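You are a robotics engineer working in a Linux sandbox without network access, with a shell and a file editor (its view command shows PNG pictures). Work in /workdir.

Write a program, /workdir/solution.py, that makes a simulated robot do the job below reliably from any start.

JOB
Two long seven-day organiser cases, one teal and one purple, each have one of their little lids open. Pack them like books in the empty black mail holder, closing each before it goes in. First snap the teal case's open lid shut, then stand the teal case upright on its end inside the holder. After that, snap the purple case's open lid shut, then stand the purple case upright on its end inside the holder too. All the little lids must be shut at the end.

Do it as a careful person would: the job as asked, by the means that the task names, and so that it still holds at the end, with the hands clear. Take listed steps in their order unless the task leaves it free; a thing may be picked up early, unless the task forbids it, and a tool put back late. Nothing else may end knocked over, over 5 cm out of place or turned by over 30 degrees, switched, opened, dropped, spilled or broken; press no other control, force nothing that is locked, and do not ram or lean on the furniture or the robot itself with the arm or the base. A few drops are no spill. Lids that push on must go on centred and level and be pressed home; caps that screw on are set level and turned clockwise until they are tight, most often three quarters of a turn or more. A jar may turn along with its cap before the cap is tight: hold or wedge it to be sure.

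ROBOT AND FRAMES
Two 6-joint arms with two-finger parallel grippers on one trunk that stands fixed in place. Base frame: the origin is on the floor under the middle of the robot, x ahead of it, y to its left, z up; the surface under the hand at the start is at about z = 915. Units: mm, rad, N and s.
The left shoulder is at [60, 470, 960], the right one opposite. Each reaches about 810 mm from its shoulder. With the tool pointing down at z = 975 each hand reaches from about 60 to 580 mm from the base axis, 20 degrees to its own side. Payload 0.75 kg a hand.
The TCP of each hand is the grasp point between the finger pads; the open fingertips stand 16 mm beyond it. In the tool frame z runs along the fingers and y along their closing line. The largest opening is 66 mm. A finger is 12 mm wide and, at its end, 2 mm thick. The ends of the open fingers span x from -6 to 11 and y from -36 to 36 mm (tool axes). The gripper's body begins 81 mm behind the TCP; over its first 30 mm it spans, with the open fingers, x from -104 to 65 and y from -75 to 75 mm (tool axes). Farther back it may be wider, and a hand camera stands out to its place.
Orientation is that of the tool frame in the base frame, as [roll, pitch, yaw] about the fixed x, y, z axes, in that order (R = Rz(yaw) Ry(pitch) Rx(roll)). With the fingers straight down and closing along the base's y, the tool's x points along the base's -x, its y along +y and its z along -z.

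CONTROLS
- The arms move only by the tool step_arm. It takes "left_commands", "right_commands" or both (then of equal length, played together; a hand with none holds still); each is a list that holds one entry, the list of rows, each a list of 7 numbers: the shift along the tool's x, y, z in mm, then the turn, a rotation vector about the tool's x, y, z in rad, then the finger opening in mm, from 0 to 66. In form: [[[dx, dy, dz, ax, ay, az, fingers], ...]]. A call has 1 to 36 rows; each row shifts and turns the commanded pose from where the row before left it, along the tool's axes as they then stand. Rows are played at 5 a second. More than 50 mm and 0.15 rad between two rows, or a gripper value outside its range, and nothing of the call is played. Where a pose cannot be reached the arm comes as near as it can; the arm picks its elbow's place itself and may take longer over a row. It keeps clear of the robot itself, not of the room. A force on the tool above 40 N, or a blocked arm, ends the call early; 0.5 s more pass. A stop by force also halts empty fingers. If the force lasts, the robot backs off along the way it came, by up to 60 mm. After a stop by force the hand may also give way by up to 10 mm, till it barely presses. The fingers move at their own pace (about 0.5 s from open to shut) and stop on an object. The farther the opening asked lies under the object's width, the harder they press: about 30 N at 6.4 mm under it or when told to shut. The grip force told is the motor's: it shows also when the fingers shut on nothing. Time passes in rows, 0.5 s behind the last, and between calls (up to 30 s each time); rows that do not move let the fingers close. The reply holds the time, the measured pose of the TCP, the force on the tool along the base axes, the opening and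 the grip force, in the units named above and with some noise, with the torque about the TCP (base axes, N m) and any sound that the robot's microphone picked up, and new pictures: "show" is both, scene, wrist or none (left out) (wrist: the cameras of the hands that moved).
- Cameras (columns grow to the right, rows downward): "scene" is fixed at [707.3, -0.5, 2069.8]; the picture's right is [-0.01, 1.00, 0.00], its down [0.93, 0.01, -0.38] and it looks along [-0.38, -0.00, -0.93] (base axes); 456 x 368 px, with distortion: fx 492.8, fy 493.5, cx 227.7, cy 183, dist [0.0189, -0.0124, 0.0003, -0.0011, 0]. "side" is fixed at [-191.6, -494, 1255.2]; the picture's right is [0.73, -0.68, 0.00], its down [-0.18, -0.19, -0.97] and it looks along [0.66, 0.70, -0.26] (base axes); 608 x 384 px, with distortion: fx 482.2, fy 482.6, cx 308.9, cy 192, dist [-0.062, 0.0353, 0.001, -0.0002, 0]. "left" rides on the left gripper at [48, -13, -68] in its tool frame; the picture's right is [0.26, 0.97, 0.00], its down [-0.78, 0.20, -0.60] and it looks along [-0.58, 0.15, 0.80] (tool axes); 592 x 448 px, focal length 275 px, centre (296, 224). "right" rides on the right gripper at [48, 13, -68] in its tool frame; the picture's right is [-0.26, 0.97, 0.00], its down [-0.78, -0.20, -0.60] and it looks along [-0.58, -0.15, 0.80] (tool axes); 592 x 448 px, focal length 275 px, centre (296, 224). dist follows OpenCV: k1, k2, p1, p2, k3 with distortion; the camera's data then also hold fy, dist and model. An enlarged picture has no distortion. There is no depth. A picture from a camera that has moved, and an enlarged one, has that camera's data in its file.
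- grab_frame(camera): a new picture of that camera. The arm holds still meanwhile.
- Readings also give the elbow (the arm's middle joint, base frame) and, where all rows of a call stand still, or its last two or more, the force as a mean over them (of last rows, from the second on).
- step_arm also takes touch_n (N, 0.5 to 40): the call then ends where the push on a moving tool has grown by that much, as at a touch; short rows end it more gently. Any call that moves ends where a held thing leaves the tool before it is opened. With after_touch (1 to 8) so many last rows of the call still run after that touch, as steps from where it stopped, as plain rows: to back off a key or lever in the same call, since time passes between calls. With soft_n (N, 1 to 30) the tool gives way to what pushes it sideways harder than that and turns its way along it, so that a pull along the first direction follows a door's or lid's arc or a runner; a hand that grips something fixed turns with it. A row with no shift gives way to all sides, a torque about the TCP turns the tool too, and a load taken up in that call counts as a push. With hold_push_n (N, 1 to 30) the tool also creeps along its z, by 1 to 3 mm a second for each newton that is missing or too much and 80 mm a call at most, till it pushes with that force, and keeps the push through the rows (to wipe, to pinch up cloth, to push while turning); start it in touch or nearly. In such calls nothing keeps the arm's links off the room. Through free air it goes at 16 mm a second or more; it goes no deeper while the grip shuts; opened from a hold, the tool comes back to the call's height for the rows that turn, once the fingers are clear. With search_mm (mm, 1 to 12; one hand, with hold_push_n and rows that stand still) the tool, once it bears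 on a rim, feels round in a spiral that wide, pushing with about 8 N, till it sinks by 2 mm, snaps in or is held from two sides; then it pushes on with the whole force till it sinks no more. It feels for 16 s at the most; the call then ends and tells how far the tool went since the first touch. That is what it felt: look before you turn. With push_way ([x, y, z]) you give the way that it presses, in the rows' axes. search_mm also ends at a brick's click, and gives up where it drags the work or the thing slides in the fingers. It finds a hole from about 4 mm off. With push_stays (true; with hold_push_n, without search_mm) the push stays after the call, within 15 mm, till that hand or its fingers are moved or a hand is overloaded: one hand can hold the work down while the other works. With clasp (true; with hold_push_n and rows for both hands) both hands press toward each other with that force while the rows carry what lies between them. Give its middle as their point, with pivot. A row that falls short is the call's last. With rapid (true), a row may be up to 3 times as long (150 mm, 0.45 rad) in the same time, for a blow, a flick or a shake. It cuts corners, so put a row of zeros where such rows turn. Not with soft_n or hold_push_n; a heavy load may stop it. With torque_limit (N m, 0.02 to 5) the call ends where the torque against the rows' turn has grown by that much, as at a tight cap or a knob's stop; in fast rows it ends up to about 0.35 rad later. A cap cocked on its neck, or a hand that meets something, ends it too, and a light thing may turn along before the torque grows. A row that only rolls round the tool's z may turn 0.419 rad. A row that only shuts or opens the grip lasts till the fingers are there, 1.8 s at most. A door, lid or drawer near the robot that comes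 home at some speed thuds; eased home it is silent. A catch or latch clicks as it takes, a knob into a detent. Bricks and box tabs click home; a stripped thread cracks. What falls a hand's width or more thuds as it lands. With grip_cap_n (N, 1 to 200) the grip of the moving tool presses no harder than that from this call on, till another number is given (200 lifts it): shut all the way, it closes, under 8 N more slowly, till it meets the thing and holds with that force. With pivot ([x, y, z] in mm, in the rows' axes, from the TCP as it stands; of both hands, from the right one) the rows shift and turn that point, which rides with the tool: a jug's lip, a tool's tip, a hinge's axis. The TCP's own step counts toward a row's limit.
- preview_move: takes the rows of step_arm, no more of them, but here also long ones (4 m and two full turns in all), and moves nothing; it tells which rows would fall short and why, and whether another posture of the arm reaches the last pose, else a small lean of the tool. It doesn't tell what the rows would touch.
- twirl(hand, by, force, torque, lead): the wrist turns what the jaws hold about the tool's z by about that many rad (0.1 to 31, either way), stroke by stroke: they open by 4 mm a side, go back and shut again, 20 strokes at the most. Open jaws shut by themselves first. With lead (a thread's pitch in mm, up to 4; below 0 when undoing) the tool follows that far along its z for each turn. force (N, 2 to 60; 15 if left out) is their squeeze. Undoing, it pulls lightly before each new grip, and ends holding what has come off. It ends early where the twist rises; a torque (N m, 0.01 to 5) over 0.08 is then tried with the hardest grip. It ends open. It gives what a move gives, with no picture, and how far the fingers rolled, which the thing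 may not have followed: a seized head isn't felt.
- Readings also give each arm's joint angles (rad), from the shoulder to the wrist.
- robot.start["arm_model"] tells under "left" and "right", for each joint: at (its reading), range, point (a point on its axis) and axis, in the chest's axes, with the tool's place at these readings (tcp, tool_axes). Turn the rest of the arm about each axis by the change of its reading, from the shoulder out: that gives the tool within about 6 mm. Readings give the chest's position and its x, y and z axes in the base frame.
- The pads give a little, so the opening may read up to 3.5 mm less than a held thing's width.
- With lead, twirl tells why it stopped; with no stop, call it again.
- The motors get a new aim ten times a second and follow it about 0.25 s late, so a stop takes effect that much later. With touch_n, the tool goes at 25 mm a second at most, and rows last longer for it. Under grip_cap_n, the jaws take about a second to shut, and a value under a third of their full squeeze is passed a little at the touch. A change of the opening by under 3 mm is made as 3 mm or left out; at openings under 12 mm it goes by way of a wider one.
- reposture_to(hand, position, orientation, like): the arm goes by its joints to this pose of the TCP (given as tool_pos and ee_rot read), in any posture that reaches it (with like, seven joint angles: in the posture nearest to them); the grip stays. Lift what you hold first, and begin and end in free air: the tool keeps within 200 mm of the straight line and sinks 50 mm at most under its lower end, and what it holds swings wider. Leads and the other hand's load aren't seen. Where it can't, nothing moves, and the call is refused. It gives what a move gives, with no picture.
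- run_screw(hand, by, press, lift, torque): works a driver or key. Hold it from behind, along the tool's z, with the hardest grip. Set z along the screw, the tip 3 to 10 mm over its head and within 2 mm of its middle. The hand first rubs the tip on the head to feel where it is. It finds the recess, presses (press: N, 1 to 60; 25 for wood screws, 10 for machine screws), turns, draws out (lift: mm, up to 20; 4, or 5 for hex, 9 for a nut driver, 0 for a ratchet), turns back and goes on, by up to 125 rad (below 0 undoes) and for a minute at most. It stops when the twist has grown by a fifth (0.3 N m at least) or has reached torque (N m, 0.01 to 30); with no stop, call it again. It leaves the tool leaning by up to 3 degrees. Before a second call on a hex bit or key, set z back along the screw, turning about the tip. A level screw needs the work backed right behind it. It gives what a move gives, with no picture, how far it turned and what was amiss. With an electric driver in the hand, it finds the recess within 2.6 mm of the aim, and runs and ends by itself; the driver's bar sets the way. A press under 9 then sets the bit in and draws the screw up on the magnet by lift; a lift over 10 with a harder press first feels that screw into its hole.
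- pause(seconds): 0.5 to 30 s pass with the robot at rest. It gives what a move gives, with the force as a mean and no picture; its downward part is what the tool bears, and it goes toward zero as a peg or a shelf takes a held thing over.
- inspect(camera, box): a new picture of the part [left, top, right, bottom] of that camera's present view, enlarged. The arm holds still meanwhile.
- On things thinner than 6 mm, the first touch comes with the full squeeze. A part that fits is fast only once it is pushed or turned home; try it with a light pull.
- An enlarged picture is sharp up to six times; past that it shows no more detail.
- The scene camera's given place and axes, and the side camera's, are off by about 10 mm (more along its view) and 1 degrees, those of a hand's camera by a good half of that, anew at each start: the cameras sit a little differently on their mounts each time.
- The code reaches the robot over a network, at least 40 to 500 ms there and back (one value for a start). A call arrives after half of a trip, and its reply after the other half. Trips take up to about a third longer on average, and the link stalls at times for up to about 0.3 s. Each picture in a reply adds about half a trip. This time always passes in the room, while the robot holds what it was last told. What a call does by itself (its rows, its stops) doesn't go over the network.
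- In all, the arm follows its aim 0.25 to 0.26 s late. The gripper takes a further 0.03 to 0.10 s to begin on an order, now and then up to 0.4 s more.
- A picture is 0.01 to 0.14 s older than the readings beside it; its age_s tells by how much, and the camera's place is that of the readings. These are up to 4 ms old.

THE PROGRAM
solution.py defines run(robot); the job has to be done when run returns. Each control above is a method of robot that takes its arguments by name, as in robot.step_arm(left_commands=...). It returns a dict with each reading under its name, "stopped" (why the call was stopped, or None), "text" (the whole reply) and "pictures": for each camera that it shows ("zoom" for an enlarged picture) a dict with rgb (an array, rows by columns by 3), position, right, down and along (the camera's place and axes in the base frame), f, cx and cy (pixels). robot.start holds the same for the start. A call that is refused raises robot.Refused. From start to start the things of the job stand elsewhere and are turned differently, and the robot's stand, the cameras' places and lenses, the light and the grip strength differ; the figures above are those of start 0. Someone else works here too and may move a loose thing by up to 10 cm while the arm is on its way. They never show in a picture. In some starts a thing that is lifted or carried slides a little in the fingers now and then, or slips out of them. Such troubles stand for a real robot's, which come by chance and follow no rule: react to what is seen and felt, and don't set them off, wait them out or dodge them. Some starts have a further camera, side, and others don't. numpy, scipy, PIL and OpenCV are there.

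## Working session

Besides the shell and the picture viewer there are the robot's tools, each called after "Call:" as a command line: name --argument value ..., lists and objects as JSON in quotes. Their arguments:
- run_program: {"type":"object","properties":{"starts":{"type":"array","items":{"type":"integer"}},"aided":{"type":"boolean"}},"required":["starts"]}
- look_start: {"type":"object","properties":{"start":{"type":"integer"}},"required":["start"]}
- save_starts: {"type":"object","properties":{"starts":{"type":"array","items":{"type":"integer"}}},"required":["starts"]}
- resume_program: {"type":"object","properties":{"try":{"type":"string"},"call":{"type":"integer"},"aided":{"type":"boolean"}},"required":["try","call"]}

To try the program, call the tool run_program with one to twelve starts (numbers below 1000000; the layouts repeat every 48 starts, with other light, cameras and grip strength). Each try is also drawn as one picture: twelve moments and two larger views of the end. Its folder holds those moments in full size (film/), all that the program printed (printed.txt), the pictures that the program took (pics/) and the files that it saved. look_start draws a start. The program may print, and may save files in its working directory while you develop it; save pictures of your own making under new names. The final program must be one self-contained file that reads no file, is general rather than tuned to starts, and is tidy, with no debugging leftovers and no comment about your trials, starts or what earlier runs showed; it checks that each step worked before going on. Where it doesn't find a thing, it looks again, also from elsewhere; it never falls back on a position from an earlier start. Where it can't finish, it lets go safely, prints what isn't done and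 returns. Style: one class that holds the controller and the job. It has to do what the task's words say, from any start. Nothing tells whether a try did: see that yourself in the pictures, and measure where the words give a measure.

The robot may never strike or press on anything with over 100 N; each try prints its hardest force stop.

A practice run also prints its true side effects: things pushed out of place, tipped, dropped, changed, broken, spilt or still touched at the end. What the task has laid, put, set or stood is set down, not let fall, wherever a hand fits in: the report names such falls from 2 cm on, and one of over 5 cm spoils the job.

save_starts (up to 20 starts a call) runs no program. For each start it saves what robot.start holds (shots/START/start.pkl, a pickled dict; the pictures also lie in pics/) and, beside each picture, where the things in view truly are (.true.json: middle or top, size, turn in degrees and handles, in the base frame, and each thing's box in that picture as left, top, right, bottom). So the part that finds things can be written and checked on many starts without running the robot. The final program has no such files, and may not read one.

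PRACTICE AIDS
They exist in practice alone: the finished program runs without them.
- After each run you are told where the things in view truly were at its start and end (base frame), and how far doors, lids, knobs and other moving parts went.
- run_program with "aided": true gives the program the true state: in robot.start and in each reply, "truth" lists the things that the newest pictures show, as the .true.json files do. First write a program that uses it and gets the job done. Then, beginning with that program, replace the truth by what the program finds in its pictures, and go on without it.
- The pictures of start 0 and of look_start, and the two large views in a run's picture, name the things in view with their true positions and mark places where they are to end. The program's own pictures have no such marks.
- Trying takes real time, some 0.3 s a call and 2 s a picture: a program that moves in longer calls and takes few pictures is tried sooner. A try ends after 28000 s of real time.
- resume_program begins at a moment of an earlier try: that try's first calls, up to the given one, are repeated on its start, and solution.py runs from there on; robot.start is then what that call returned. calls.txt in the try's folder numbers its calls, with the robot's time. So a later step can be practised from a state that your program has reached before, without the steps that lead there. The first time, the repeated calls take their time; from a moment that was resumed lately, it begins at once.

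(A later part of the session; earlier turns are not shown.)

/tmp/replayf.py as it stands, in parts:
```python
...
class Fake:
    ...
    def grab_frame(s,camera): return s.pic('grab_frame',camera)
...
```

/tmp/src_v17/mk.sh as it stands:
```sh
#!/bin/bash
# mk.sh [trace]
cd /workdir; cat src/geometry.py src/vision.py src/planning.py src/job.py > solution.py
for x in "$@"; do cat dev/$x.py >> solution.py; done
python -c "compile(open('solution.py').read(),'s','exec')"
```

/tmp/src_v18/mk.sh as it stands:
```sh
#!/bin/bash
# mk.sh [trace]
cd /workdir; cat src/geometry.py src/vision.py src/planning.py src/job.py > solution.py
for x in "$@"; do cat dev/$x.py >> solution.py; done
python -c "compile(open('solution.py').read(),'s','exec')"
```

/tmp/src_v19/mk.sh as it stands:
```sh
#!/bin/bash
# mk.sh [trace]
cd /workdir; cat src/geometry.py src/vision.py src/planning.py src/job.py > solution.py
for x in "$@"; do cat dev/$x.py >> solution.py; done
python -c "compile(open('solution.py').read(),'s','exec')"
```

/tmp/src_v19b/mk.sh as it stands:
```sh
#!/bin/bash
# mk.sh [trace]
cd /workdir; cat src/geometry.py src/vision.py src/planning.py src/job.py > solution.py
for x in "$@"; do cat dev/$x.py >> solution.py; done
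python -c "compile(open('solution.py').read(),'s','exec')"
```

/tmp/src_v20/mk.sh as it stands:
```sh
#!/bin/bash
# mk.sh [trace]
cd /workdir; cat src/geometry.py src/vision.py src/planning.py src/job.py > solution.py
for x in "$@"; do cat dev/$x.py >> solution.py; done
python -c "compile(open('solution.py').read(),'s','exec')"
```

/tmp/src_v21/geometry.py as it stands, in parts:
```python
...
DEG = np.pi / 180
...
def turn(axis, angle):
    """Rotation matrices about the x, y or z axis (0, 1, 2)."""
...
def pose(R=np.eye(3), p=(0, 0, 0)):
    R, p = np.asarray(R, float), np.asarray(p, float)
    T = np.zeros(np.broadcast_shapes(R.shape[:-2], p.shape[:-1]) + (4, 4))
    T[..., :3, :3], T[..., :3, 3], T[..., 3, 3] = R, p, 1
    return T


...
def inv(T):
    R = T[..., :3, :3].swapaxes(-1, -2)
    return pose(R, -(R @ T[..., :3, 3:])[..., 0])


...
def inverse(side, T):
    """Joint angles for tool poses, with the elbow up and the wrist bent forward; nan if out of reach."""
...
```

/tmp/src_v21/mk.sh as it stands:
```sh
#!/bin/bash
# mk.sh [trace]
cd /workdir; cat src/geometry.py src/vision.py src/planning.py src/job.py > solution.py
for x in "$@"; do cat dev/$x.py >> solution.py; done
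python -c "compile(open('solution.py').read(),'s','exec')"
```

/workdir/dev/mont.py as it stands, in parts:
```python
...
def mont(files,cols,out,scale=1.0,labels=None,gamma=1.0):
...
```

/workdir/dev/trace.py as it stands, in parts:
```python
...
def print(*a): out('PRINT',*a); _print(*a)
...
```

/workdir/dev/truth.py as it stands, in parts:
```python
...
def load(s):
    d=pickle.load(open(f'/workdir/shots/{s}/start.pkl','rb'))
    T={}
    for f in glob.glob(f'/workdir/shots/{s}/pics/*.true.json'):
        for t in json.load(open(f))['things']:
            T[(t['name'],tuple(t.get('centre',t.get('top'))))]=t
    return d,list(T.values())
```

```bash
cd /workdir && awk '$2>215 && $2<390' runs/024_start573/calls.txt | awk '{printf "%s:%s%s ", $1,$2,substr($4,1,1)}'; echo; ls runs/024_start573/pics | grep png | tr '\n' ' '; cat dev/mont.py; cat runs/024_start573/printed.txt | head -5; cat dev/trace.py
```

```text
107:216.2s 108:217.3s 109:218.7s 110:221.6s 111:221.8g 112:222.2i 113:222.5i 114:227.1s 115:227.3g 116:228.8s 117:229.1g 118:230.8s 119:231.0g 120:231.4g 121:231.7i 122:232.1i 123:235.7s 124:235.9g 125:238.1s 126:238.3g 127:240.0s 128:240.2g 129:242.4s 130:242.6g 131:243.9s 132:244.1g 133:245.4s 134:245.6g 135:246.9s 136:247.2g 137:247.5i 138:247.8i 139:251.5s 140:251.7g 141:254.2s 142:254.4g 143:254.8g 144:255.2i 145:255.5i 146:258.6s 147:258.8g 148:260.3s 149:260.6g 150:262.1s 151:263.4s 152:264.5s 153:264.8g 154:265.1i 155:265.4i 156:269.1s 157:271.2s 158:271.4g 159:271.8i 160:272.1i 161:284.1s 162:285.4s 163:286.3s 164:287.3s 165:288.4s 166:288.6g 167:289.0i 168:289.3i 169:300.1s 170:301.5s 171:305.7s 172:306.0g 173:306.4g 174:306.7i 175:307.0i 176:314.7s 177:314.9g 178:315.3g 179:315.6i 180:315.9i 181:324.4s 182:324.6g 183:325.0g 184:325.4i 185:325.7i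 186:341.5s 187:341.7g 188:342.1g 189:342.4i 190:342.8i 191:353.6s 192:353.9g 193:354.2g 194:354.6i 195:354.9i 196:366.6s 197:366.8g 198:367.2g 199:367.5i 200:367.9i 201:381.3s 202:381.5g 203:383.2s 204:383.4g 205:385.3s 206:385.6g 207:387.5s 208:387.7g 209:389.4s 
000_left.png 000_right.png 000_scene.png 000_side.png 001_scene.png 002_side.png 003_zoom.png 005_zoom.png 016_zoom.png 017_zoom.png 027_left.png 030_left.png 031_zoom.png 032_zoom.png 037_left.png 045_left.png 054_left.png 055_zoom.png 056_zoom.png 068_right.png 070_right.png 071_zoom.png 072_zoom.png 076_right.png 084_right.png 085_zoom.png 086_zoom.png 089_right.png 091_right.png 093_right.png 094_zoom.png 095_zoom.png 099_right.png 100_zoom.png 101_zoom.png 109_right.png 110_zoom.png 112_zoom.png 120_right.png 121_zoom.png 122_zoom.png 126_right.png 135_right.png 136_zoom.png 137_zoom.png 139_right.png 142_right.png 144_right.png 145_right.png 146_zoom.png 147_zoom.png 149_right.png 151_right.png 153_right.png 156_right.png 158_right.png 160_right.png 162_right.png 163_zoom.png 164_zoom.png 166_right.png 168_right.png 169_right.png 170_zoom.png 172_zoom.png 174_right.png 176_right.png 180_right.png 181_zoom.png 182_zoom.png 186_right.png 187_zoom.png 188_zoom.png 195_right.png 196_zoom.png 197_zoom.png 202_right.png 203_right.png 204_zoom.png 205_zoom.png 207_right.png 208_right.png 209_zoom.png 210_zoom.png 213_right.png 214_right.png 215_zoom.png 216_zoom.png 219_right.png 220_right.png 221_zoom.png 222_zoom.png 224_right.png 225_right.png 226_zoom.png 227_zoom.png 230_right.png 231_right.png 232_zoom.png 233_zoom.png 235_right.png 237_right.png 239_right.png 242_right.png 258_zoom.png 259_zoom.png 264_right.png 265_zoom.png 266_zoom.png 271_zoom.png 272_zoom.png 278_right.png 279_zoom.png 280_zoom.png 285_zoom.png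 286_zoom.png 291_right.png 292_zoom.png 293_zoom.png 298_zoom.png 299_zoom.png 305_right.png 306_zoom.png 307_zoom.png 312_zoom.png 313_zoom.png 319_right.png 320_zoom.png 321_zoom.png 326_zoom.png 327_zoom.png 333_right.png 334_zoom.png 335_zoom.png 340_zoom.png 341_zoom.png import sys,cv2,numpy as np
def mont(files,cols,out,scale=1.0,labels=None,gamma=1.0):
    ims=[]
    for i,f in enumerate(files):
        im=cv2.imread(f) if isinstance(f,str) else f
        if im is None: im=np.zeros((10,10,3),np.uint8)
        if gamma!=1: im=(255*(im/255.)**gamma).astype(np.uint8)
        im=cv2.resize(im,None,fx=scale,fy=scale,interpolation=cv2.INTER_CUBIC if scale>1 else cv2.INTER_AREA)
        if labels: cv2.putText(im,str(labels[i]),(4,16),0,0.55,(0,255,255),2)
        ims.append(im)
    h=max(i.shape[0] for i in ims); w=max(i.shape[1] for i in ims)
    rows=(len(ims)+cols-1)//cols
    M=np.zeros((rows*h,cols*w,3),np.uint8)
    for k,im in enumerate(ims):
        M[k//cols*h:k//cols*h+im.shape[0],k%cols*w:k%cols*w+im.shape[1]]=im
    cv2.imwrite(out,M)
setback: the right arm fell short
setback: the right arm fell short
setback: the holder has been moved
setback: the holder has been moved
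setback: the holder has been moved


# ======== dev only: tracing
import pickle,time,functools,traceback,os
np.set_printoptions(suppress=True,linewidth=200,precision=1)
DAYS=['sunday','monday','tuesday','wednesday','thursday','friday','saturday']
def true_case(T,name):
    A,B=[],[]
    for t in T:
        w=t['name'].split()
        if w[-1]=='lid' and w[-2] in DAYS and (w[0]=='spare')==(name=='purple'):
            F=lid_frame(DAYS.index(w[-2]),np.radians(t['now']))
            A+=[F[:3,3],apply(F,(0,-49.3,6.5)),F[:3,3]+(100,0,0)]; p=np.array(t['pivot'])
            B+=[p,t['handles'][0],p-100*np.array(t['axis'])]
    if not A: return None
    A,B=np.array(A),np.array(B,float); R=Rotation.align_vectors(B-B.mean(0),A-A.mean(0))[0].as_matrix()
    return pose(R,B.mean(0)-R@A.mean(0))
def true_pose(T,name):
    if name!='holder': return true_case(T,name)
    for t in T:
        if t['name']=='mail holder': return pose(turn(2,np.radians(t['yaw'])),(*t.get('centre',t.get('top'))[:2],915))
def f6(d): return '('+' '.join(f'{x:.0f}' for x in d[:3])+'|'+' '.join(f'{x:.1f}' for x in np.degrees(d[3:]))+')'
class Rec:
    def __init__(s,robot): s.r=robot; s.start=robot.start; s.Refused=robot.Refused; s.log=[]; s.truth={}; s.n=0; s.times={}
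    def __getattr__(s,name):
        def call(**kw):
            t0=time.time(); r=getattr(s.r,name)(**kw); k=name+':'+kw.get('camera',''); c=s.times.setdefault(k,[0,0]); c[0]+=1; c[1]+=time.time()-t0; s.n+=1; s.log.append((name,kw,r))
            if name=='step_arm': s.truth={}
            for n in('holder',)+COLOURS:
                T=true_pose(r.get('truth') or [],n)
                if T is not None: s.truth[n]=T
            ex=[k for k in r if 'heard' in k or 'reach' in k or 'fell' in k]
            if ex or r.get('stopped'): out('     !',s.n,ex,r.get('stopped'))
            return r
        return call
LINES=[]
def out(*a): LINES.append(' '.join(map(str,a)))
def traced(name,post=None,pre=None):
    f=getattr(Packer,name)
    def g(self,*a,**k):
        if pre: pre(self,*a,**k)
        r=f(self,*a,**k)
        if post: post(self,r,*a,**k)
        return r
    setattr(Packer,name,g)
def errs(self):
    tr=self.robot.truth; txt=''
    for n in self.found:
        if n in tr: txt+=f" e{n[0]}{f6(twist(tr[n],self.where(n)))}"
    return txt
def after_look(self,r,arm=None,wide=True):
    txt=f"   look #{self.robot.n}"
    for n,S in r.items(): txt+=f" {n[0]}:"+','.join('%d/%d'%tuple(agreement(s,relation(self.belief,s)[0])) for s in S)
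    if arm: txt+=' skew'+f6(twist(np.eye(4),arm.skew))
    if self.held: txt+=' slip'+f6(twist(np.eye(4),self.belief.pose[self.held.colour]))+f' w{self.width(arm or self.held.arm)}'
    out(txt+errs(self))
    if DRAW: DRAW(self,r)
DRAW=None
traced('look',after_look)
def _found(s,r,n,sh):
    S=s.sights(sh,n) if sh and r is not False else []
    out(f'  found {n} #{s.robot.n}',r,f6(twist(np.eye(4),s.where(n))),s.lids[n] and {i:round(a/DEG) for i,a in s.lids[n].items()},'PACKED'*(n in s.packed),','.join('%d/%d'%tuple(agreement(x,relation(s.belief,x)[0])) for x in S),errs(s))
traced('find_case',_found); traced('find_holder',lambda s,r,sh: _found(s,r,'holder',sh))
traced('calibrate',lambda s,r,a,x: out(f'   lens #{s.robot.n}',twist(a.lens,s.belief.pose[a.side+' lens'])[:3],[int(100*share_seen(s.belief,[f])) for f in a.fingers]))
traced('realign',lambda s,r,*a: r and out('   REALIGNED #%d'%s.robot.n))
traced('was_mistaken',lambda s,r,S: r and out('   MISTAKEN #%d'%s.robot.n,f6(twist(np.eye(4),s.where(S[0].name))),s.lids[S[0].name]))
_zz=zigzag
def zigzag(arm,poses): out('   ZIGZAG'); return _zz(arm,poses)
traced('has_slid',lambda s,r,*a: r and out('   SLID #%d'%s.robot.n))
traced('move',lambda s,r,a,T,*x,**k: size_of(twist(s.hand(a),T))>4 and out(f'   move #{s.robot.n} miss',f6(twist(T,s.hand(a)))))
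def _pp(s,a,f,o=None): s._z=s.hand(a)
traced('press',lambda s,r,a,f,o=None: out(f'   press {f} #{s.robot.n}',f6(twist(s._z,s.hand(a))),s.now[a.side+'_ft_force']),_pp)
for _n in('survey','seek','drag','shut_lid','take','lay_down','put_back','turn_up','stand','let_go','back_off','park'):
    if hasattr(Packer,_n) and _n!='park': traced(_n,pre=lambda s,*a,_n=_n,**k: out(f"{_n} {a[0] if a and isinstance(a[0],str) else ''} #{s.robot.n} t={s.now['clock']:.0f}"))
def traced_plan(name,show):
    f=globals()[name]
    def g(*a,**k):
        t=time.time(); p=f(*a,**k); out(f'  {name} {time.time()-t:.0f}s',show(p,*a)); return p
    globals()[name]=g
def h3(K,H): K=inv(H)@K; return f"({K[0,3]:.0f},{K[1,3]:.0f},{np.degrees(np.arctan2(K[1,0],K[0,0])):.0f})"
def show_standing(p,arms,face,K,slots,w):
    if not np.isfinite(p.risk): return 'none'
    t=f"{p.arm.side} risk {p.risk:.1f} pick {pick_table(p.arm,K[None],p.grasp[None],w)[0,0]:.1f} face {face} from {h3(K,w.room)} grasp {p.grasp[:3,3]} z{p.grasp[:3,2]} x{p.grasp[:3,0]}"
    if p.goal is not None: return t+' goal '+h3(p.goal,w.room)
    P=inv(w.H)@p.path; return t+f" slot {P[-1][:2,3]} facing {np.degrees(np.arctan2(-P[-1][1,2],-P[-1][0,2])):.0f} tilt {np.degrees(np.arcsin(P[0][0,0])):.0f}"+'\n      '+breakdown(p.arm,p.grasp,p.path,w)
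def breakdown(arm,G,path,w):
    T=path@G; T=np.concatenate([T,T[-1:]@shift(z=-45)]); q=joints_for(arm,T); m=np.minimum(q-JOINT_MIN,JOINT_MAX-q); i,j=np.unravel_index(m.argmin(),m.shape)
    c=forward(arm.side,q)[1]; L,r=link_balls(c); f,p=finger_balls(64),palm_balls(arm.side); F,P=apply(T,f[:,:3]),apply(T,p[:,:3]); t=f"q{j+1}={q[i,j]:.2f}@{i} m{m[i,j]:.2f}"
    for n,g in dict(fH=gaps(F,f[:,3],w.holder),pH=gaps(P,p[:,3],w.holder),lH=gaps(L,r,w.holder),fS=gaps(F,f[:,3],w.standing),pS=gaps(P,p[:,3],w.standing),lS=gaps(L,r,w.standing),own=gaps_to_own_arm(P[:,:-3],p[:-3,3],c),lF=gaps(L,r,w.fixed+[w.counter]+arm.avoid),pF=gaps(P,p[:,3],w.fixed+[w.counter]+arm.avoid),cW=gaps(apply(path,CASE_POINTS),0,holder_walls(w.H,15)),cS=gaps(apply(path,CASE_POINTS),0,w.standing)).items():
        if g.min()<18: t+=f" {n}={g.min():.0f}@{g.argmin()}"
    return t
_ps=plan_standing; traced_plan('plan_standing',show_standing); _sc=slot_costs
def slot_costs(*a):
    global plan_standing
    keep,plan_standing,t=plan_standing,_ps,time.time()
    try: c=_sc(*a)
    finally: plan_standing=keep
    out(f'  slots {time.time()-t:.0f}s',np.array(list(c.values()))); return c
traced('stroke',pre=lambda s,c,p: out(f"  stroke 0s {p.arm.side} risk {getattr(p,'risk',0):.1f} z{p.path[0][:3,2]} x{p.path[0][:3,0]} at {p.path[-1][:3,3]}",getattr(p,'way','')))
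_print=print
def print(*a): out('PRINT',*a); _print(*a)
def run(robot):
    r=Rec(robot); t=time.time(); p=None
    try: p=Packer(r); p.run()
    except Exception: out(traceback.format_exc()[-1500:]); _print(LINES[-1][-100:])
    finally:
        out(f'end #{r.n} real {time.time()-t:.0f}s',{k:(n,round(x/n,1)) for k,(n,x) in r.times.items()})
        if not os.environ.get('REPLAY'):
            open('trace.txt','w').write('\n'.join(LINES)+'\n'); pickle.dump((robot.start,r.log),open('log.pkl','wb'))
```

```bash
cd /workdir && python - <<'E'
import sys; sys.path.insert(0,'dev')
from mont import mont
P='runs/024_start573/pics/'
n=['163_zoom','170_zoom','181_zoom','187_zoom','196_zoom','204_zoom','164_zoom','172_zoom','182_zoom','188_zoom','197_zoom','205_zoom']
mont([P+x+'.png' for x in n],3,'/tmp/m1.png',0.7,n,0.6)
E
```

```text
(no output)
```

View /tmp/m1.png

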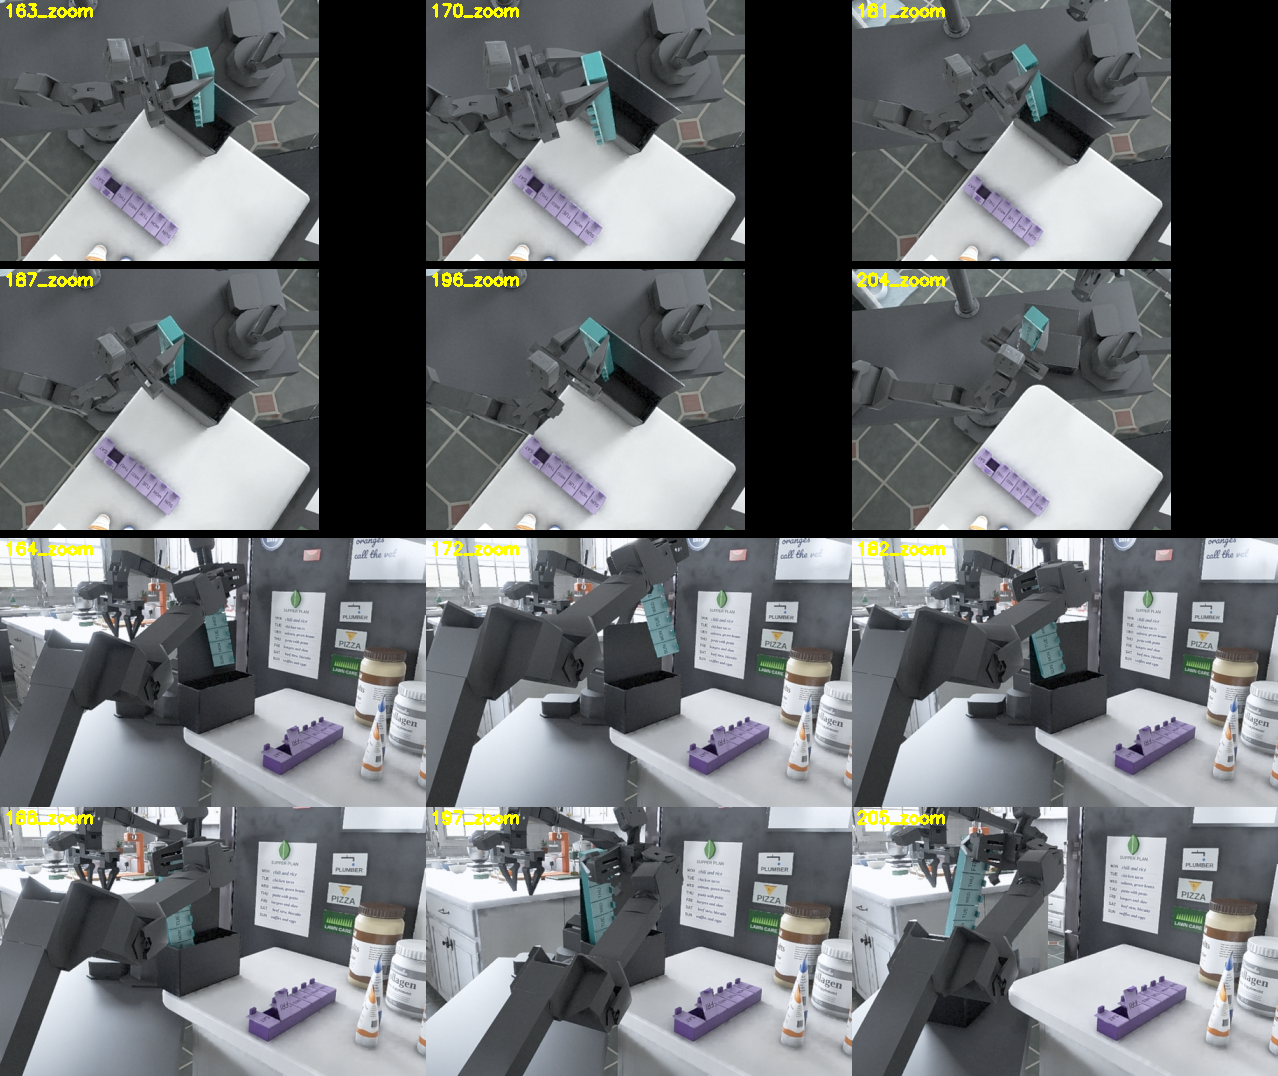

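```bash
cd /workdir && src/mk.sh trace
```

```text
(no output)
```

Call:
run_program --starts '[573]' --aided true

```text
start 573: the program ran to its end; ended at 566 s after 303 calls; force stops 0; side effects: none; picture: runs/025_start573/film.png
truly, at the start (base frame, mm): wednesday lid middle [356.0, 133.0, 971.0], turned to 70.0 degrees (shut 0.0, open 110.0); pill organiser middle [347.0, 142.0, 928.0], turned -136.0 degrees; mail holder top [216.0, 244.0, 919.0], turned 45.0 degrees; spare friday lid middle [371.0, 28.0, 971.0], turned to 70.0 degrees (shut 0.0, open 110.0); pill organiser middle [410.0, 85.0, 928.0], turned -135.0 degrees; mail holder middle [216.0, 244.0, 1040.0], turned 45.0 degrees; spare saturday lid middle [332.0, 19.0, 943.0], turned to -0.0 degrees (shut 0.0, open 110.0); monday lid middle [391.0, 195.0, 943.0], turned to -0.0 degrees (shut 0.0, open 110.0); tuesday lid middle [366.0, 172.0, 943.0], turned to -0.0 degrees (shut 0.0, open 110.0); sunday lid middle [415.0, 219.0, 943.0], turned to -0.0 degrees (shut 0.0, open 110.0); saturday lid middle [268.0, 78.0, 943.0], turned to -0.0 degrees (shut 0.0, open 110.0); thursday lid middle [317.0, 125.0, 943.0], turned to -0.0 degrees (shut 0.0, open 110.0); friday lid middle [292.0, 101.0, 943.0], turned to -0.0 degrees (shut 0.0, open 110.0); spare thursday lid middle [380.0, 67.0, 943.0], turned to -0.0 degrees (shut 0.0, open 110.0); spare wednesday lid middle [404.0, 91.0, 943.0], turned to -0.0 degrees (shut 0.0, open 110.0); spare monday lid middle [452.0, 139.0, 943.0], turned to -0.0 degrees (shut 0.0, open 110.0)
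truly, at the end (base frame, mm): wednesday lid middle [237.0, 263.0, 1038.0], turned to 0.0 degrees (shut 0.0, open 110.0); pill organiser middle [242.0, 246.0, 1038.0], turned -36.0 degrees; spare friday lid middle [175.0, 194.0, 1106.0], turned to 0.0 degrees (shut 0.0, open 110.0); pill organiser middle [163.0, 207.0, 1038.0], turned 147.0 degrees; spare saturday lid middle [175.0, 194.0, 1140.0], turned to 0.0 degrees (shut 0.0, open 110.0); spare thursday lid middle [175.0, 194.0, 1072.0], turned to 0.0 degrees (shut 0.0, open 110.0); spare wednesday lid middle [175.0, 194.0, 1038.0], turned to 0.0 degrees (shut 0.0, open 110.0); spare tuesday lid middle [175.0, 194.0, 1004.0], turned to 0.0 degrees (shut 0.0, open 110.0); monday lid middle [237.0, 263.0, 1106.0], turned to 0.0 degrees (shut 0.0, open 110.0); mail holder middle [216.0, 244.0, 1040.0], turned 45.0 degrees; sunday lid middle [237.0, 263.0, 1140.0], turned to 0.0 degrees (shut 0.0, open 110.0); tuesday lid middle [237.0, 263.0, 1072.0], turned to 0.0 degrees (shut 0.0, open 110.0); spare monday lid middle [175.0, 194.0, 970.0], turned to 0.0 degrees (shut 0.0, open 110.0); thursday lid middle [237.0, 263.0, 1004.0], turned to 0.0 degrees (shut 0.0, open 110.0); spare sunday lid middle [175.0, 194.0, 936.0], turned to 0.0 degrees (shut 0.0, open 110.0); friday lid middle [237.0, 263.0, 970.0], turned to 0.0 degrees (shut 0.0, open 110.0)
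truly, parts that move: wednesday lid turns from 0 (shut) to 110 (open) degrees: 70 at the start, -0 to 70 on the way, 0 at the end; spare friday lid turns from 0 (shut) to 110 (open) degrees: 70 at the start, -0 to 70 on the way, 0 at the end; spare saturday lid turns from 0 (shut) to 110 (open) degrees: -0 at the start, -0 to -0 on the way, 0 at the end; monday lid turns from 0 (shut) to 110 (open) degrees: -0 at the start, -0 to 0.1 on the way, 0 at the end; tuesday lid turns from 0 (shut) to 110 (open) degrees: -0 at the start, -0 to -0 on the way, 0 at the end; sunday lid turns from 0 (shut) to 110 (open) degrees: -0 at the start, -0 to -0 on the way, 0 at the end; saturday lid turns from 0 (shut) to 110 (open) degrees: -0 at the start, -0 to -0 on the way, 0 at the end; thursday lid turns from 0 (shut) to 110 (open) degrees: -0 at the start, -0 to -0 on the way, 0 at the end
```

```bash
cd /workdir && cat runs/024_start573/pics/162_right.json | head -c 900; echo; export OMP_NUM_THREADS=1; python -W ignore - <<'E'
import json,glob
exec(open('src/geometry.py').read())
np.set_printoptions(suppress=True,linewidth=200,precision=2)
def cam(f):
    j=json.load(open(f)); R=Rotation.from_matrix(np.c_[j['right'],j['down'],j['along']]).as_matrix(); return pose(R,j['position'])
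R=Rotation.from_matrix(np.c_[[-0.26,0.97,0],[-0.78,-0.2,-0.6],[-0.58,-0.15,0.8]]).as_matrix(); L=pose(R,(48,13,-68))
H=pose(turn(2,45*DEG),(216,244,915))
for f in sorted(glob.glob('runs/024_start573/pics/*_right.json')):
    n=int(f.split('/')[-1][:3])
    if 130<n<245:
        T=cam(f)@inv(L); print(n,T[:3,3].round(),'inH',(inv(H)@T)[:3,3].round(),'z',T[:3,2],'q',inverse('right',T))
E
grep -n -E "plan_standing|slots|^      q|^stand|^take|^drag|PRINT|ZIG" runs/025_start573/trace.txt
```

```text
{"position": [194.4, 156.5, 1221.7], "right": [-0.9791, -0.1493, 0.1379], "down": [0.2031, -0.7071, 0.6772], "along": [-0.0036, 0.6912, 0.7227], "f": 274.8, "cx": 296.0, "cy": 224.0, "age_s": 0.055}
135 [228.  25. 989.] inH [-147. -163.   74.] z [-0.04  0.01 -1.  ] q [ 1.23  0.62  0.89  0.04  1.64 -2.63]
139 [ 239.   60. 1012.] inH [-114. -146.   97.] z [-0.11  0.25 -0.96] q [ 1.17  0.61  0.84  0.2   1.49 -2.45]
142 [ 258.   88. 1068.] inH [ -81. -140.  153.] z [-0.13  0.52 -0.85] q [ 1.11  0.57  0.81  0.37  1.33 -2.26]
144 [ 246.  141. 1125.] inH [-52. -94. 210.] z [-0.14  0.78 -0.61] q [ 1.13  0.55  0.81  0.57  1.04 -2.04]
145 [ 246.  141. 1125.] inH [-52. -94. 210.] z [-0.14  0.78 -0.6 ] q [ 1.13  0.55  0.81  0.57  1.04 -2.04]
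149 [ 247.  164. 1189.] inH [-35. -78. 274.] z [-0.13  0.91 -0.39] q [ 1.13  0.57  0.7   0.69  0.9  -1.83]
151 [ 258.  186. 1208.] inH [-11. -71. 293.] z [-0.06  0.98 -0.21] q [ 1.14  0.59  0.74  0.84  0.66 -1.66]
153 [ 226.  200. 1263.] inH [-24. -38. 348.] z [-0.08  1.    0.  ] q [ 1.2   0.6   0.67  1.03  0.54 -1.55]
156 [ 210.  211. 1286.] inH [-28. -20. 371.] z [-0.06  0.99  0.15] q [ 1.25  0.62  0.66  1.28  0.4  -1.47]
158 [ 200.  214. 1279.] inH [-32. -10. 364.] z [-0.1   0.98  0.15] q [ 1.25  0.63  0.67  1.32  0.43 -1.42]
160 [ 194.  215. 1282.] inH [-36.  -5. 367.] z [-0.12  0.98  0.17] q [ 1.26  0.63  0.66  1.38  0.43 -1.4 ]
162 [ 194.  215. 1282.] inH [-36.  -5. 367.] z [-0.12  0.98  0.17] q [ 1.26  0.64  0.66  1.39  0.44 -1.41]
166 [ 256.  147. 1374.] inH [-40. -97. 459.] z [-0.    0.96  0.28] q [ 1.14  0.49  0.66  1.32  0.43 -1.31]
168 [ 213.  159. 1318.] inH [-62. -58. 403.] z [-0.21  0.97  0.12] q [ 1.15  0.49  0.75  1.32  0.66 -1.41]
169 [ 213.  159. 1318.] inH [-62. -58. 403.] z [-0.21  0.97  0.12] q [ 1.15  0.49  0.75  1.32  0.66 -1.41]
174 [ 153.  147. 1296.] inH [-113.  -24.  381.] z [-0.42  0.91  0.04] q [ 1.19  0.44  0.86  1.37  0.84 -1.52]
176 [ 137.  150. 1293.] inH [-122.  -10.  378.] z [-0.47  0.88  0.1 ] q [ 1.2   0.45  0.89  1.49  0.85 -1.53]
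180 [ 139.  156. 1274.] inH [-117.   -8.  359.] z [-0.52  0.85  0.08] q [ 1.19  0.51  0.84  1.5   0.93 -1.53]
186 [ 159.  174. 1226.] inH [-90.  -9. 311.] z [-0.53  0.85  0.06] q [ 1.16  0.61  0.83  1.55  0.96 -1.52]
195 [ 158.  169. 1218.] inH [-94. -12. 303.] z [-0.72  0.69  0.09] q [1.12  nan  nan  nan  nan  nan]
202 [  81.  175. 1232.] inH [-145.   47.  317.] z [-0.78  0.61  0.15] q [ 1.25  0.87  0.38  1.61  1.21 -1.07]
203 [  81.  175. 1232.] inH [-145.   47.  317.] z [-0.78  0.61  0.15] q [ 1.25  0.87  0.38  1.61  1.21 -1.07]
207 [  21.  158. 1281.] inH [-199.   77.  366.] z [-0.81  0.54  0.22] q [ 1.34  0.8   0.4   1.66  1.17 -0.81]
208 [  21.  158. 1281.] inH [-199.   77.  366.] z [-0.81  0.54  0.22] q [ 1.34  0.8   0.4   1.66  1.17 -0.81]
213 [  26.  157. 1267.] inH [-196.   73.  352.] z [-0.82  0.56  0.13] q [ 1.32  0.77  0.44  1.57  1.2  -0.78]
214 [  26.  157. 1267.] inH [-196.   73.  352.] z [-0.82  0.56  0.13] q [ 1.32  0.76  0.44  1.57  1.2  -0.78]
219 [ 100.  132. 1291.] inH [-161.    2.  376.] z [-0.68  0.73 -0.09] q [ 1.2   0.63  0.45  1.26  1.22 -0.91]
220 [ 100.  132. 1291.] inH [-161.    2.  376.] z [-0.68  0.73 -0.09] q [ 1.2   0.63  0.45  1.26  1.22 -0.91]
224 [ 174.  117. 1277.] inH [-120.  -60.  362.] z [-0.51  0.82 -0.27] q [ 1.1   0.59  0.44  1.03  1.27 -1.26]
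225 [ 174.  117. 1277.] inH [-120.  -60.  362.] z [-0.51  0.82 -0.27] q [ 1.1   0.59  0.44  1.03  1.27 -1.26]
230 [ 228.  110. 1176.] inH [ -86. -103.  261.] z [-0.38  0.74 -0.56] q [ 1.06  0.61  0.56  0.78  1.37 -1.45]
231 [ 229.  111. 1173.] inH [ -86. -103.  258.] z [-0.38  0.73 -0.57] q [ 1.06  0.61  0.57  0.78  1.37 -1.46]
235 [ 232.   94. 1104.] inH [ -94. -117.  189.] z [-0.3   0.56 -0.77] q [ 1.1   0.61  0.67  0.55  1.44 -1.89]
237 [ 235.   74. 1054.] inH [-107. -134.  139.] z [-0.22  0.4  -0.89] q [ 1.13  0.6   0.77  0.38  1.49 -2.21]
239 [ 242.   47. 1025.] inH [-121. -158.  110.] z [-0.13  0.23 -0.97] q [ 1.16  0.6   0.82  0.21  1.56 -2.53]
242 [223.  20. 988.] inH [-154. -163.   73.] z [-0.03 -0.03 -1.  ] q [ 1.24  0.63  0.87  0.02  1.68 -2.62]
19:take teal #46 t=105
20:  slots 16s [ 5.5  5.5 10.7  0.   0. ]
21:  plan_standing 7s left risk 7.6 pick 1.8 face 0 from (20,-167,179) grasp [-99.4  -4.   26. ] z[ 0.5  0.  -0.9] x[-0.9  0.  -0.5] goal (220,-50,-105)
42:take teal #111 t=228
43:  plan_standing 2s left risk 4.3 pick 0.2 face 0 from (219,-49,-104) grasp [-102.8   -4.    23. ] z[ 1.   0.  -0.3] x[0.3 0.  1. ] slot [ 54. -31.] facing -90 tilt -0
44:      q5=2.03@0 m0.17 fH=5@7 own=14@0 cW=6@7
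48:stand  #128 t=265
76:take purple #230 t=423
77:  plan_standing 3s right risk 2.0 pick 0.3 face 0 from (23,-251,179) grasp [70.9 -4.  23.4] z[-0.3  0.  -1. ] x[-1.   0.   0.3] slot [-57.2  15.9] facing 70 tilt -15
78:      q3=0.83@0 m0.38 fH=12@4 fS=17@5 cW=6@7
84:stand  #249 t=459
```

```bash
cd /workdir && python - <<'E'
import sys; sys.path.insert(0,'dev')
from mont import mont
P='runs/024_start573/pics/'
n=['180_right','186_right','195_right','181_zoom','187_zoom','196_zoom']
mont([P+x+'.png' for x in n],3,'/tmp/m1.png',0.8,n,0.6)
E
cat > /tmp/dump.py <<'E'
import pickle
def run(robot):
    r=[robot.start]
    for c in ('scene','side','right'): r.append(robot.grab_frame(camera=c))
    pickle.dump(r,open('dump.pkl','wb'))
E
cp /tmp/dump.py solution.py
```

```text
(no output)
```

View /tmp/m1.png

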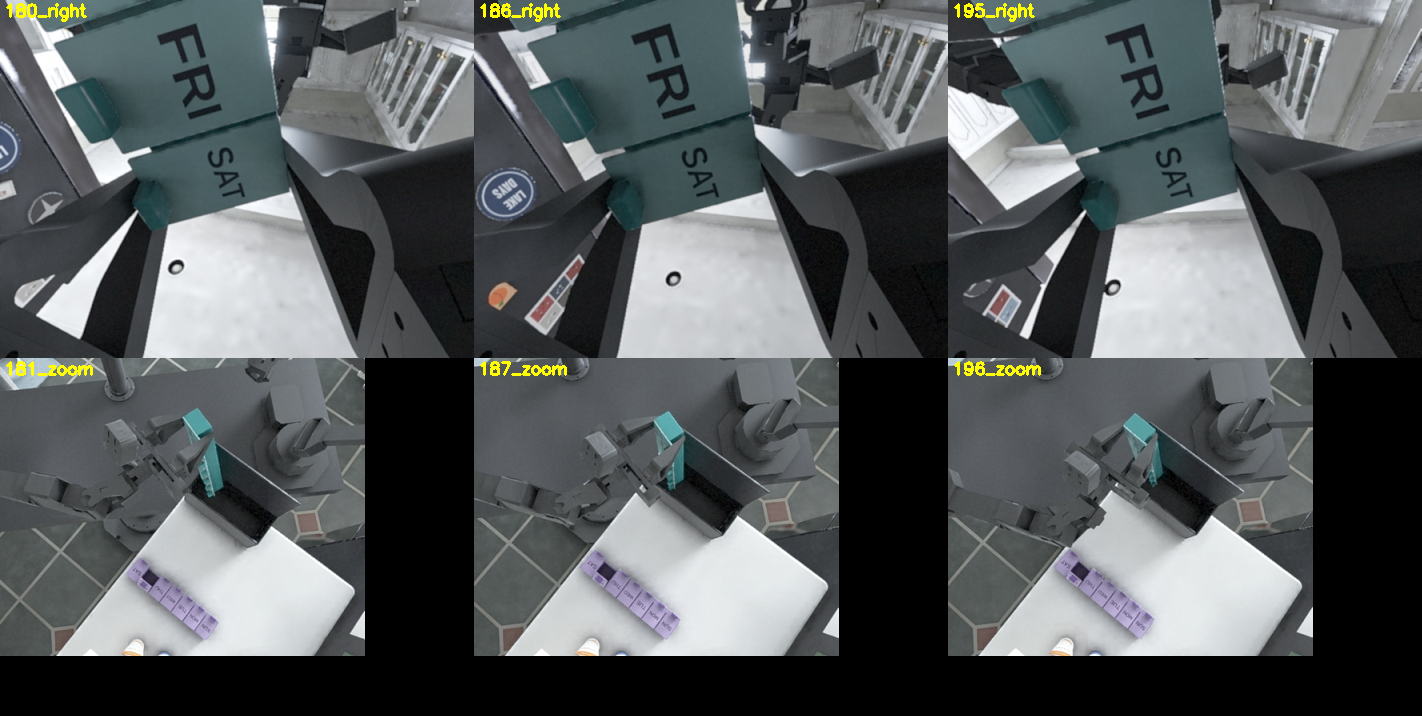

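Call:
resume_program --try "024_start573" --call 157 --aided true

```text
start 573: the program ran to its end; ended at 272 s after 3 calls; force stops 0; side effects: week box is still touched; week box sat is still touched; picture: runs/026_start573/film.png
truly, at the start (base frame, mm): wednesday lid middle [356.0, 133.0, 971.0], turned to 70.0 degrees (shut 0.0, open 110.0); pill organiser middle [347.0, 142.0, 928.0], turned -136.0 degrees; mail holder top [216.0, 244.0, 919.0], turned 45.0 degrees; spare friday lid middle [371.0, 28.0, 971.0], turned to 70.0 degrees (shut 0.0, open 110.0); pill organiser middle [410.0, 85.0, 928.0], turned -135.0 degrees; mail holder middle [216.0, 244.0, 1040.0], turned 45.0 degrees; spare saturday lid middle [332.0, 19.0, 943.0], turned to -0.0 degrees (shut 0.0, open 110.0); monday lid middle [391.0, 195.0, 943.0], turned to -0.0 degrees (shut 0.0, open 110.0); tuesday lid middle [366.0, 172.0, 943.0], turned to -0.0 degrees (shut 0.0, open 110.0); sunday lid middle [415.0, 219.0, 943.0], turned to -0.0 degrees (shut 0.0, open 110.0); saturday lid middle [268.0, 78.0, 943.0], turned to -0.0 degrees (shut 0.0, open 110.0); thursday lid middle [317.0, 125.0, 943.0], turned to -0.0 degrees (shut 0.0, open 110.0); friday lid middle [292.0, 101.0, 943.0], turned to -0.0 degrees (shut 0.0, open 110.0); spare thursday lid middle [380.0, 67.0, 943.0], turned to -0.0 degrees (shut 0.0, open 110.0); spare wednesday lid middle [404.0, 91.0, 943.0], turned to -0.0 degrees (shut 0.0, open 110.0); spare monday lid middle [452.0, 139.0, 943.0], turned to -0.0 degrees (shut 0.0, open 110.0)
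truly, at the end (base frame, mm): wednesday lid middle [172.0, 184.0, 1113.0], turned to 0.0 degrees (shut 0.0, open 110.0); pill organiser middle [158.0, 195.0, 1113.0], turned -130.0 degrees; mail holder top [216.0, 244.0, 919.0], turned 45.0 degrees; spare friday lid middle [371.0, 28.0, 971.0], turned to 70.0 degrees (shut 0.0, open 110.0); pill organiser middle [410.0, 85.0, 928.0], turned -135.0 degrees; saturday lid middle [162.0, 172.0, 1214.0], turned to -0.0 degrees (shut 0.0, open 110.0); friday lid middle [165.0, 176.0, 1180.0], turned to 0.0 degrees (shut 0.0, open 110.0); thursday lid middle [168.0, 180.0, 1147.0], turned to 0.0 degrees (shut 0.0, open 110.0); tuesday lid middle [175.0, 188.0, 1080.0], turned to 0.0 degrees (shut 0.0, open 110.0); monday lid middle [179.0, 192.0, 1046.0], turned to 0.0 degrees (shut 0.0, open 110.0); sunday lid middle [182.0, 196.0, 1012.0], turned to 0.0 degrees (shut 0.0, open 110.0); mail holder middle [216.0, 244.0, 1040.0], turned 45.0 degrees; spare saturday lid middle [332.0, 19.0, 943.0], turned to -0.0 degrees (shut 0.0, open 110.0); spare thursday lid middle [380.0, 67.0, 943.0], turned to -0.0 degrees (shut 0.0, open 110.0); spare wednesday lid middle [404.0, 91.0, 943.0], turned to -0.0 degrees (shut 0.0, open 110.0); spare tuesday lid middle [428.0, 115.0, 943.0], turned to -0.0 degrees (shut 0.0, open 110.0)
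truly, parts that move: wednesday lid turns from 0 (shut) to 110 (open) degrees: 70 at the start, -0 to 70 on the way, 0 at the end; spare friday lid turns from 0 (shut) to 110 (open) degrees: 70 at the start, 70 to 70 on the way, 70 at the end; spare saturday lid turns from 0 (shut) to 110 (open) degrees: -0 at the start, -0 to -0 on the way, -0 at the end; monday lid turns from 0 (shut) to 110 (open) degrees: -0 at the start, -0 to -0 on the way, 0 at the end; tuesday lid turns from 0 (shut) to 110 (open) degrees: -0 at the start, -0 to -0 on the way, 0 at the end; sunday lid turns from 0 (shut) to 110 (open) degrees: -0 at the start, -0 to -0 on the way, 0 at the end; saturday lid turns from 0 (shut) to 110 (open) degrees: -0 at the start, -0 to -0 on the way, -0 at the end; thursday lid turns from 0 (shut) to 110 (open) degrees: -0 at the start, -0 to -0 on the way, 0 at the end
```

```bash
cd /workdir && src/mk.sh && sed -n 1,22p runs/025_start573/trace.txt | cut -c1-220; awk 'NR>=45 && NR<=112' runs/024_start573/calls.txt | awk '{printf "%s:%s%s ", $1,$2,substr($4,1,1)}'; echo; cat runs/024_start573/pics/187_zoom.json; python - <<'E'
import pickle
r=pickle.load(open('/workdir/runs/026_start573/dump.pkl','rb'))
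print({k:v for k,v in r[0].items() if k not in('pictures','truth','text')})
E
```

```text
survey  #0 t=0
  found teal #2 True (352 145 915|0.1 -0.1 -136.4) {3: 70}  268/298,266/332  et(4 3 -0|-0.4 -0.4 -0.2)
  found purple #2 True (414 86 914|-0.2 -0.1 -134.9) {5: 70}  215/252,258/308  et(4 1 0|-0.4 -0.5 -0.1) ep(4 1 -1|-0.4 -0.2 0.1)
  found holder #4 None (222 243 915|-0.0 0.1 45.2) {}  109/121,60/69  et(6 -2 -0|-0.4 -0.5 -0.0) ep(5 -1 -1|-0.5 -0.3 0.1) eh(6 -1 -0|-0.1 0.0 0.2)
  found holder #13 None (220 245 915|0.0 -0.0 45.1) {}  182/194,212/256  et(5 0 -0|-0.2 -0.4 -0.2) ep(5 1 -1|-0.4 -0.0 -0.0) eh(4 1 -0|0.0 -0.0 0.1)
  found teal #13 True (352 142 915|0.3 -0.1 -136.5) {3: 70}  276/299,240/270  ep(5 1 -1|-0.4 -0.0 -0.0) eh(4 1 -0|0.0 0.0 0.1) et(5 0 -0|-0.2 -0.4 -0.3)
  found purple #13 True (415 85 915|-0.0 -0.1 -135.0) {5: 70}  229/257,274/303  eh(4 1 -0|0.0 0.0 0.1) et(5 0 -0|-0.2 -0.4 -0.3) ep(5 0 -1|-0.4 -0.1 -0.0)
shut_lid teal #13 t=30
  stroke 0s left risk 1.2 z[ 0.  0. -1.] x[1. 0. 0.] at [ -3. -15.  53.] 
   lens #25 [-7.6  3.5 13.5] [78, 91, 89]
   look #25 h:120/149,186/256,12/12 t:117/140,243/268,228/300 p:69/90,274/297,203/228 skew(8 -6 -3|3.4 2.5 -0.3) eh(4 2 -0|0.0 0.1 0.1) et(5 -0 -0|-0.3 -0.6 -0.2) ep(5 0 -0|-0.4 -0.4 -0.1)
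   look #30 h:12/25 t:49/94 p:74/105 skew(7 -7 -3|3.3 2.7 -0.5) eh(3 2 -0|0.0 0.1 0.1) et(5 -0 -0|-0.3 -0.6 -0.2) ep(5 -0 -0|-0.4 -0.5 -0.1)
   look #36 h:10/10 t:29/77 p:44/97 skew(7 -7 -2|3.2 2.8 -0.7) eh(3 2 -0|0.0 0.1 0.1) et(6 0 -0|-0.4 -0.7 -0.0) ep(5 -0 -0|-0.4 -0.4 -0.1)
     ! 39 ['heard'] None
   press 8 #39 (2 1 -7|-0.7 -0.1 0.4) [2.4, -4.5, 13.9]
   move #42 miss (-0 -2 4|-0.7 -0.4 -0.1)
   lens #46 [-7.6  3.5 13.5] [78, 90, 89, 78]
   look #46 h:128/153,186/256,16/16 t:111/126,253/286,247/303 p:71/92,281/297,188/211 skew(8 -6 -3|3.3 2.6 -0.3) eh(3 2 -0|0.1 0.1 0.1) et(5 -0 -0|-0.4 -0.7 -0.2) ep(5 0 -0|-0.4 -0.5 -0.1)
take teal #46 t=105
  slots 16s [ 5.5  5.5 10.7  0.   0. ]
  plan_standing 7s left risk 7.6 pick 1.8 face 0 from (20,-167,179) grasp [-99.4  -4.   26. ] z[ 0.5  0.  -0.9] x[-0.9  0.  -0.5] goal (220,-50,-105)
   lens #56 [-7.6  3.5 13.4] [78, 91, 89, 78, 87]
45:109.2s 46:112.0s 47:114.2s 48:116.2s 49:119.2s 50:121.9s 51:123.4s 52:124.8s 53:125.0g 54:126.4s 55:126.6g 56:127.0i 57:127.3i 58:133.0s 59:134.1s 60:134.3g 61:137.5s 62:139.7s 63:140.8s 64:142.6s 65:145.4s 66:146.7s 67:146.9g 68:147.3i 69:147.6i 70:151.1s 71:151.3g 72:152.9s 73:153.2g 74:154.7s 75:154.9g 76:155.2i 77:155.6i 78:159.3s 79:160.5s 80:160.7g 81:161.0i 82:161.4i 83:165.7s 84:168.0s 85:170.3s 86:172.1s 87:173.4s 88:176.3s 89:176.5g 90:176.9i 91:177.2i 92:186.4s 93:188.3s 94:190.4s 95:192.4s 96:193.7s 97:195.1s 98:195.3g 99:195.6i 100:196.0i 101:205.1s 102:206.3s 103:206.5g 104:210.8s 105:212.2s 106:214.9s 107:216.2s 108:217.3s 109:218.7s 110:221.6s 111:221.8g 112:222.2i 
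{"position": [354.7, 98.2, 1798.4], "right": [0.1164, 0.9932, 0.0], "down": [0.9698, -0.1136, -0.2158], "along": [-0.2144, 0.0251, -0.9764], "f": 469.2, "cx": 190.2, "cy": 155.6, "age_s": 0.057}{'stopped': None, 'clock': 271.2, 'left_tool_pos': [-30.6, 344.5, 1122.8], 'left_ee_rot': [-3.133, -0.049, 0.941], 'left_ft_force': [0.7, -0.2, -1.0], 'left_moment': [0.01, -0.01, 0.02], 'left_width': 65.7, 'left_grip_force': 0.2, 'left_joint angles': [2.185, -0.613, 0.0, 1.904, 0.009, 1.901, -0.012], 'left_elbow': [131.1, 570.9, 1239.9], 'right_tool_pos': [158.1, 172.9, 1226.4], 'right_ee_rot': [-0.892, 1.471, 1.236], 'right_ft_force': [-10.6, -21.6, -8.5], 'right_moment': [0.08, 0.12, -0.47], 'right_width': 46.8, 'right_grip_force': 30.0, 'right_joint angles': [1.164, 0.599, 0.0, 0.838, 1.553, 0.963, -1.531], 'right_elbow': [146.0, -269.0, 1174.0], "right joints allow a turn about the tool's z of": [4.538, -1.396], 'chest position': [-0.0, 0.1, 960.3], 'chest axes': [[1.0, 0.0, 0.0], [0.0, 1.0, 0.0], [0.0, 0.0, 1.0]], 'arm_model': {'left': {'at': [0.66724, -0.03508, 0.0, 1.45875, 0.00175, 1.72875, 0.67021], 'range': [[-3.05433, 3.05433], [-1.81514, 1.22173], [0.0, 0.0], [0.03491, 3.10669], [-3.05433, 3.05433], [-1.8326, 2.19911], [-3.05433, 3.05433]], 'point': [[60.0, 470.0, -48.0], [60.0, 470.0, 0.0], [60.0, 470.0, 0.0], [98.5, 439.7, 301.9], [253.9, 317.3, 331.2], [331.6, 256.1, 345.9], [330.6, 256.6, 241.2]], 'axis': [[0.0, 0.0, -1.0], [0.6188, 0.7856, 0.0], [0.0, 0.0, 0.0], [0.6188, 0.7856, 0.0], [-0.7771, 0.6121, -0.1467], [0.619, 0.7854, -0.0018], [0.0095, -0.0052, 0.9999]], 'slides': [False, False, False, False, False, False, False], 'tcp': [329.8, 257.1, 146.2], 'tool_axes': [[-1.0, -0.0036, 0.0087], [-0.0036, 1.0, 0.0053], [-0.0087, 0.0052, -0.9999]]}, 'right': {'at': [1.08891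, 0.67509, 0.0, 0.38258, 0.0007, 2.09684, 1.08594], 'range': [[-3.05433, 3.05433], [-1.81514, 1.22173], [0.0, 0.0], [0.03491, 3.10669], [-3.05433, 3.05433], [-1.8326, 2.19911], [-3.05433, 3.05433]], 'point': [[60.0, -470.0, -48.1], [60.0, -470.0, 0.0], [60.0, -470.0, 0.0], [168.4, -262.7, 197.0], [249.2, -108.3, 295.1], [289.6, -31.1, 344.2], [288.9, -32.2, 239.5]], 'axis': [[0.0, 0.0, 1.0], [-0.8861, 0.4635, 0.0], [0.0, 0.0, 0.0], [-0.8861, 0.4635, 0.0], [0.4038, 0.772, 0.4908], [-0.8863, 0.4631, 0.0007], [-0.0066, -0.0112, -0.9999]], 'slides': [False, False, False, False, False, False, False], 'tcp': [288.3, -33.3, 144.5], 'tool_axes': [[-1.0, -0.0025, 0.0059], [-0.0026, 0.9999, -0.0112], [-0.0058, -0.0112, -0.9999]]}}}
```

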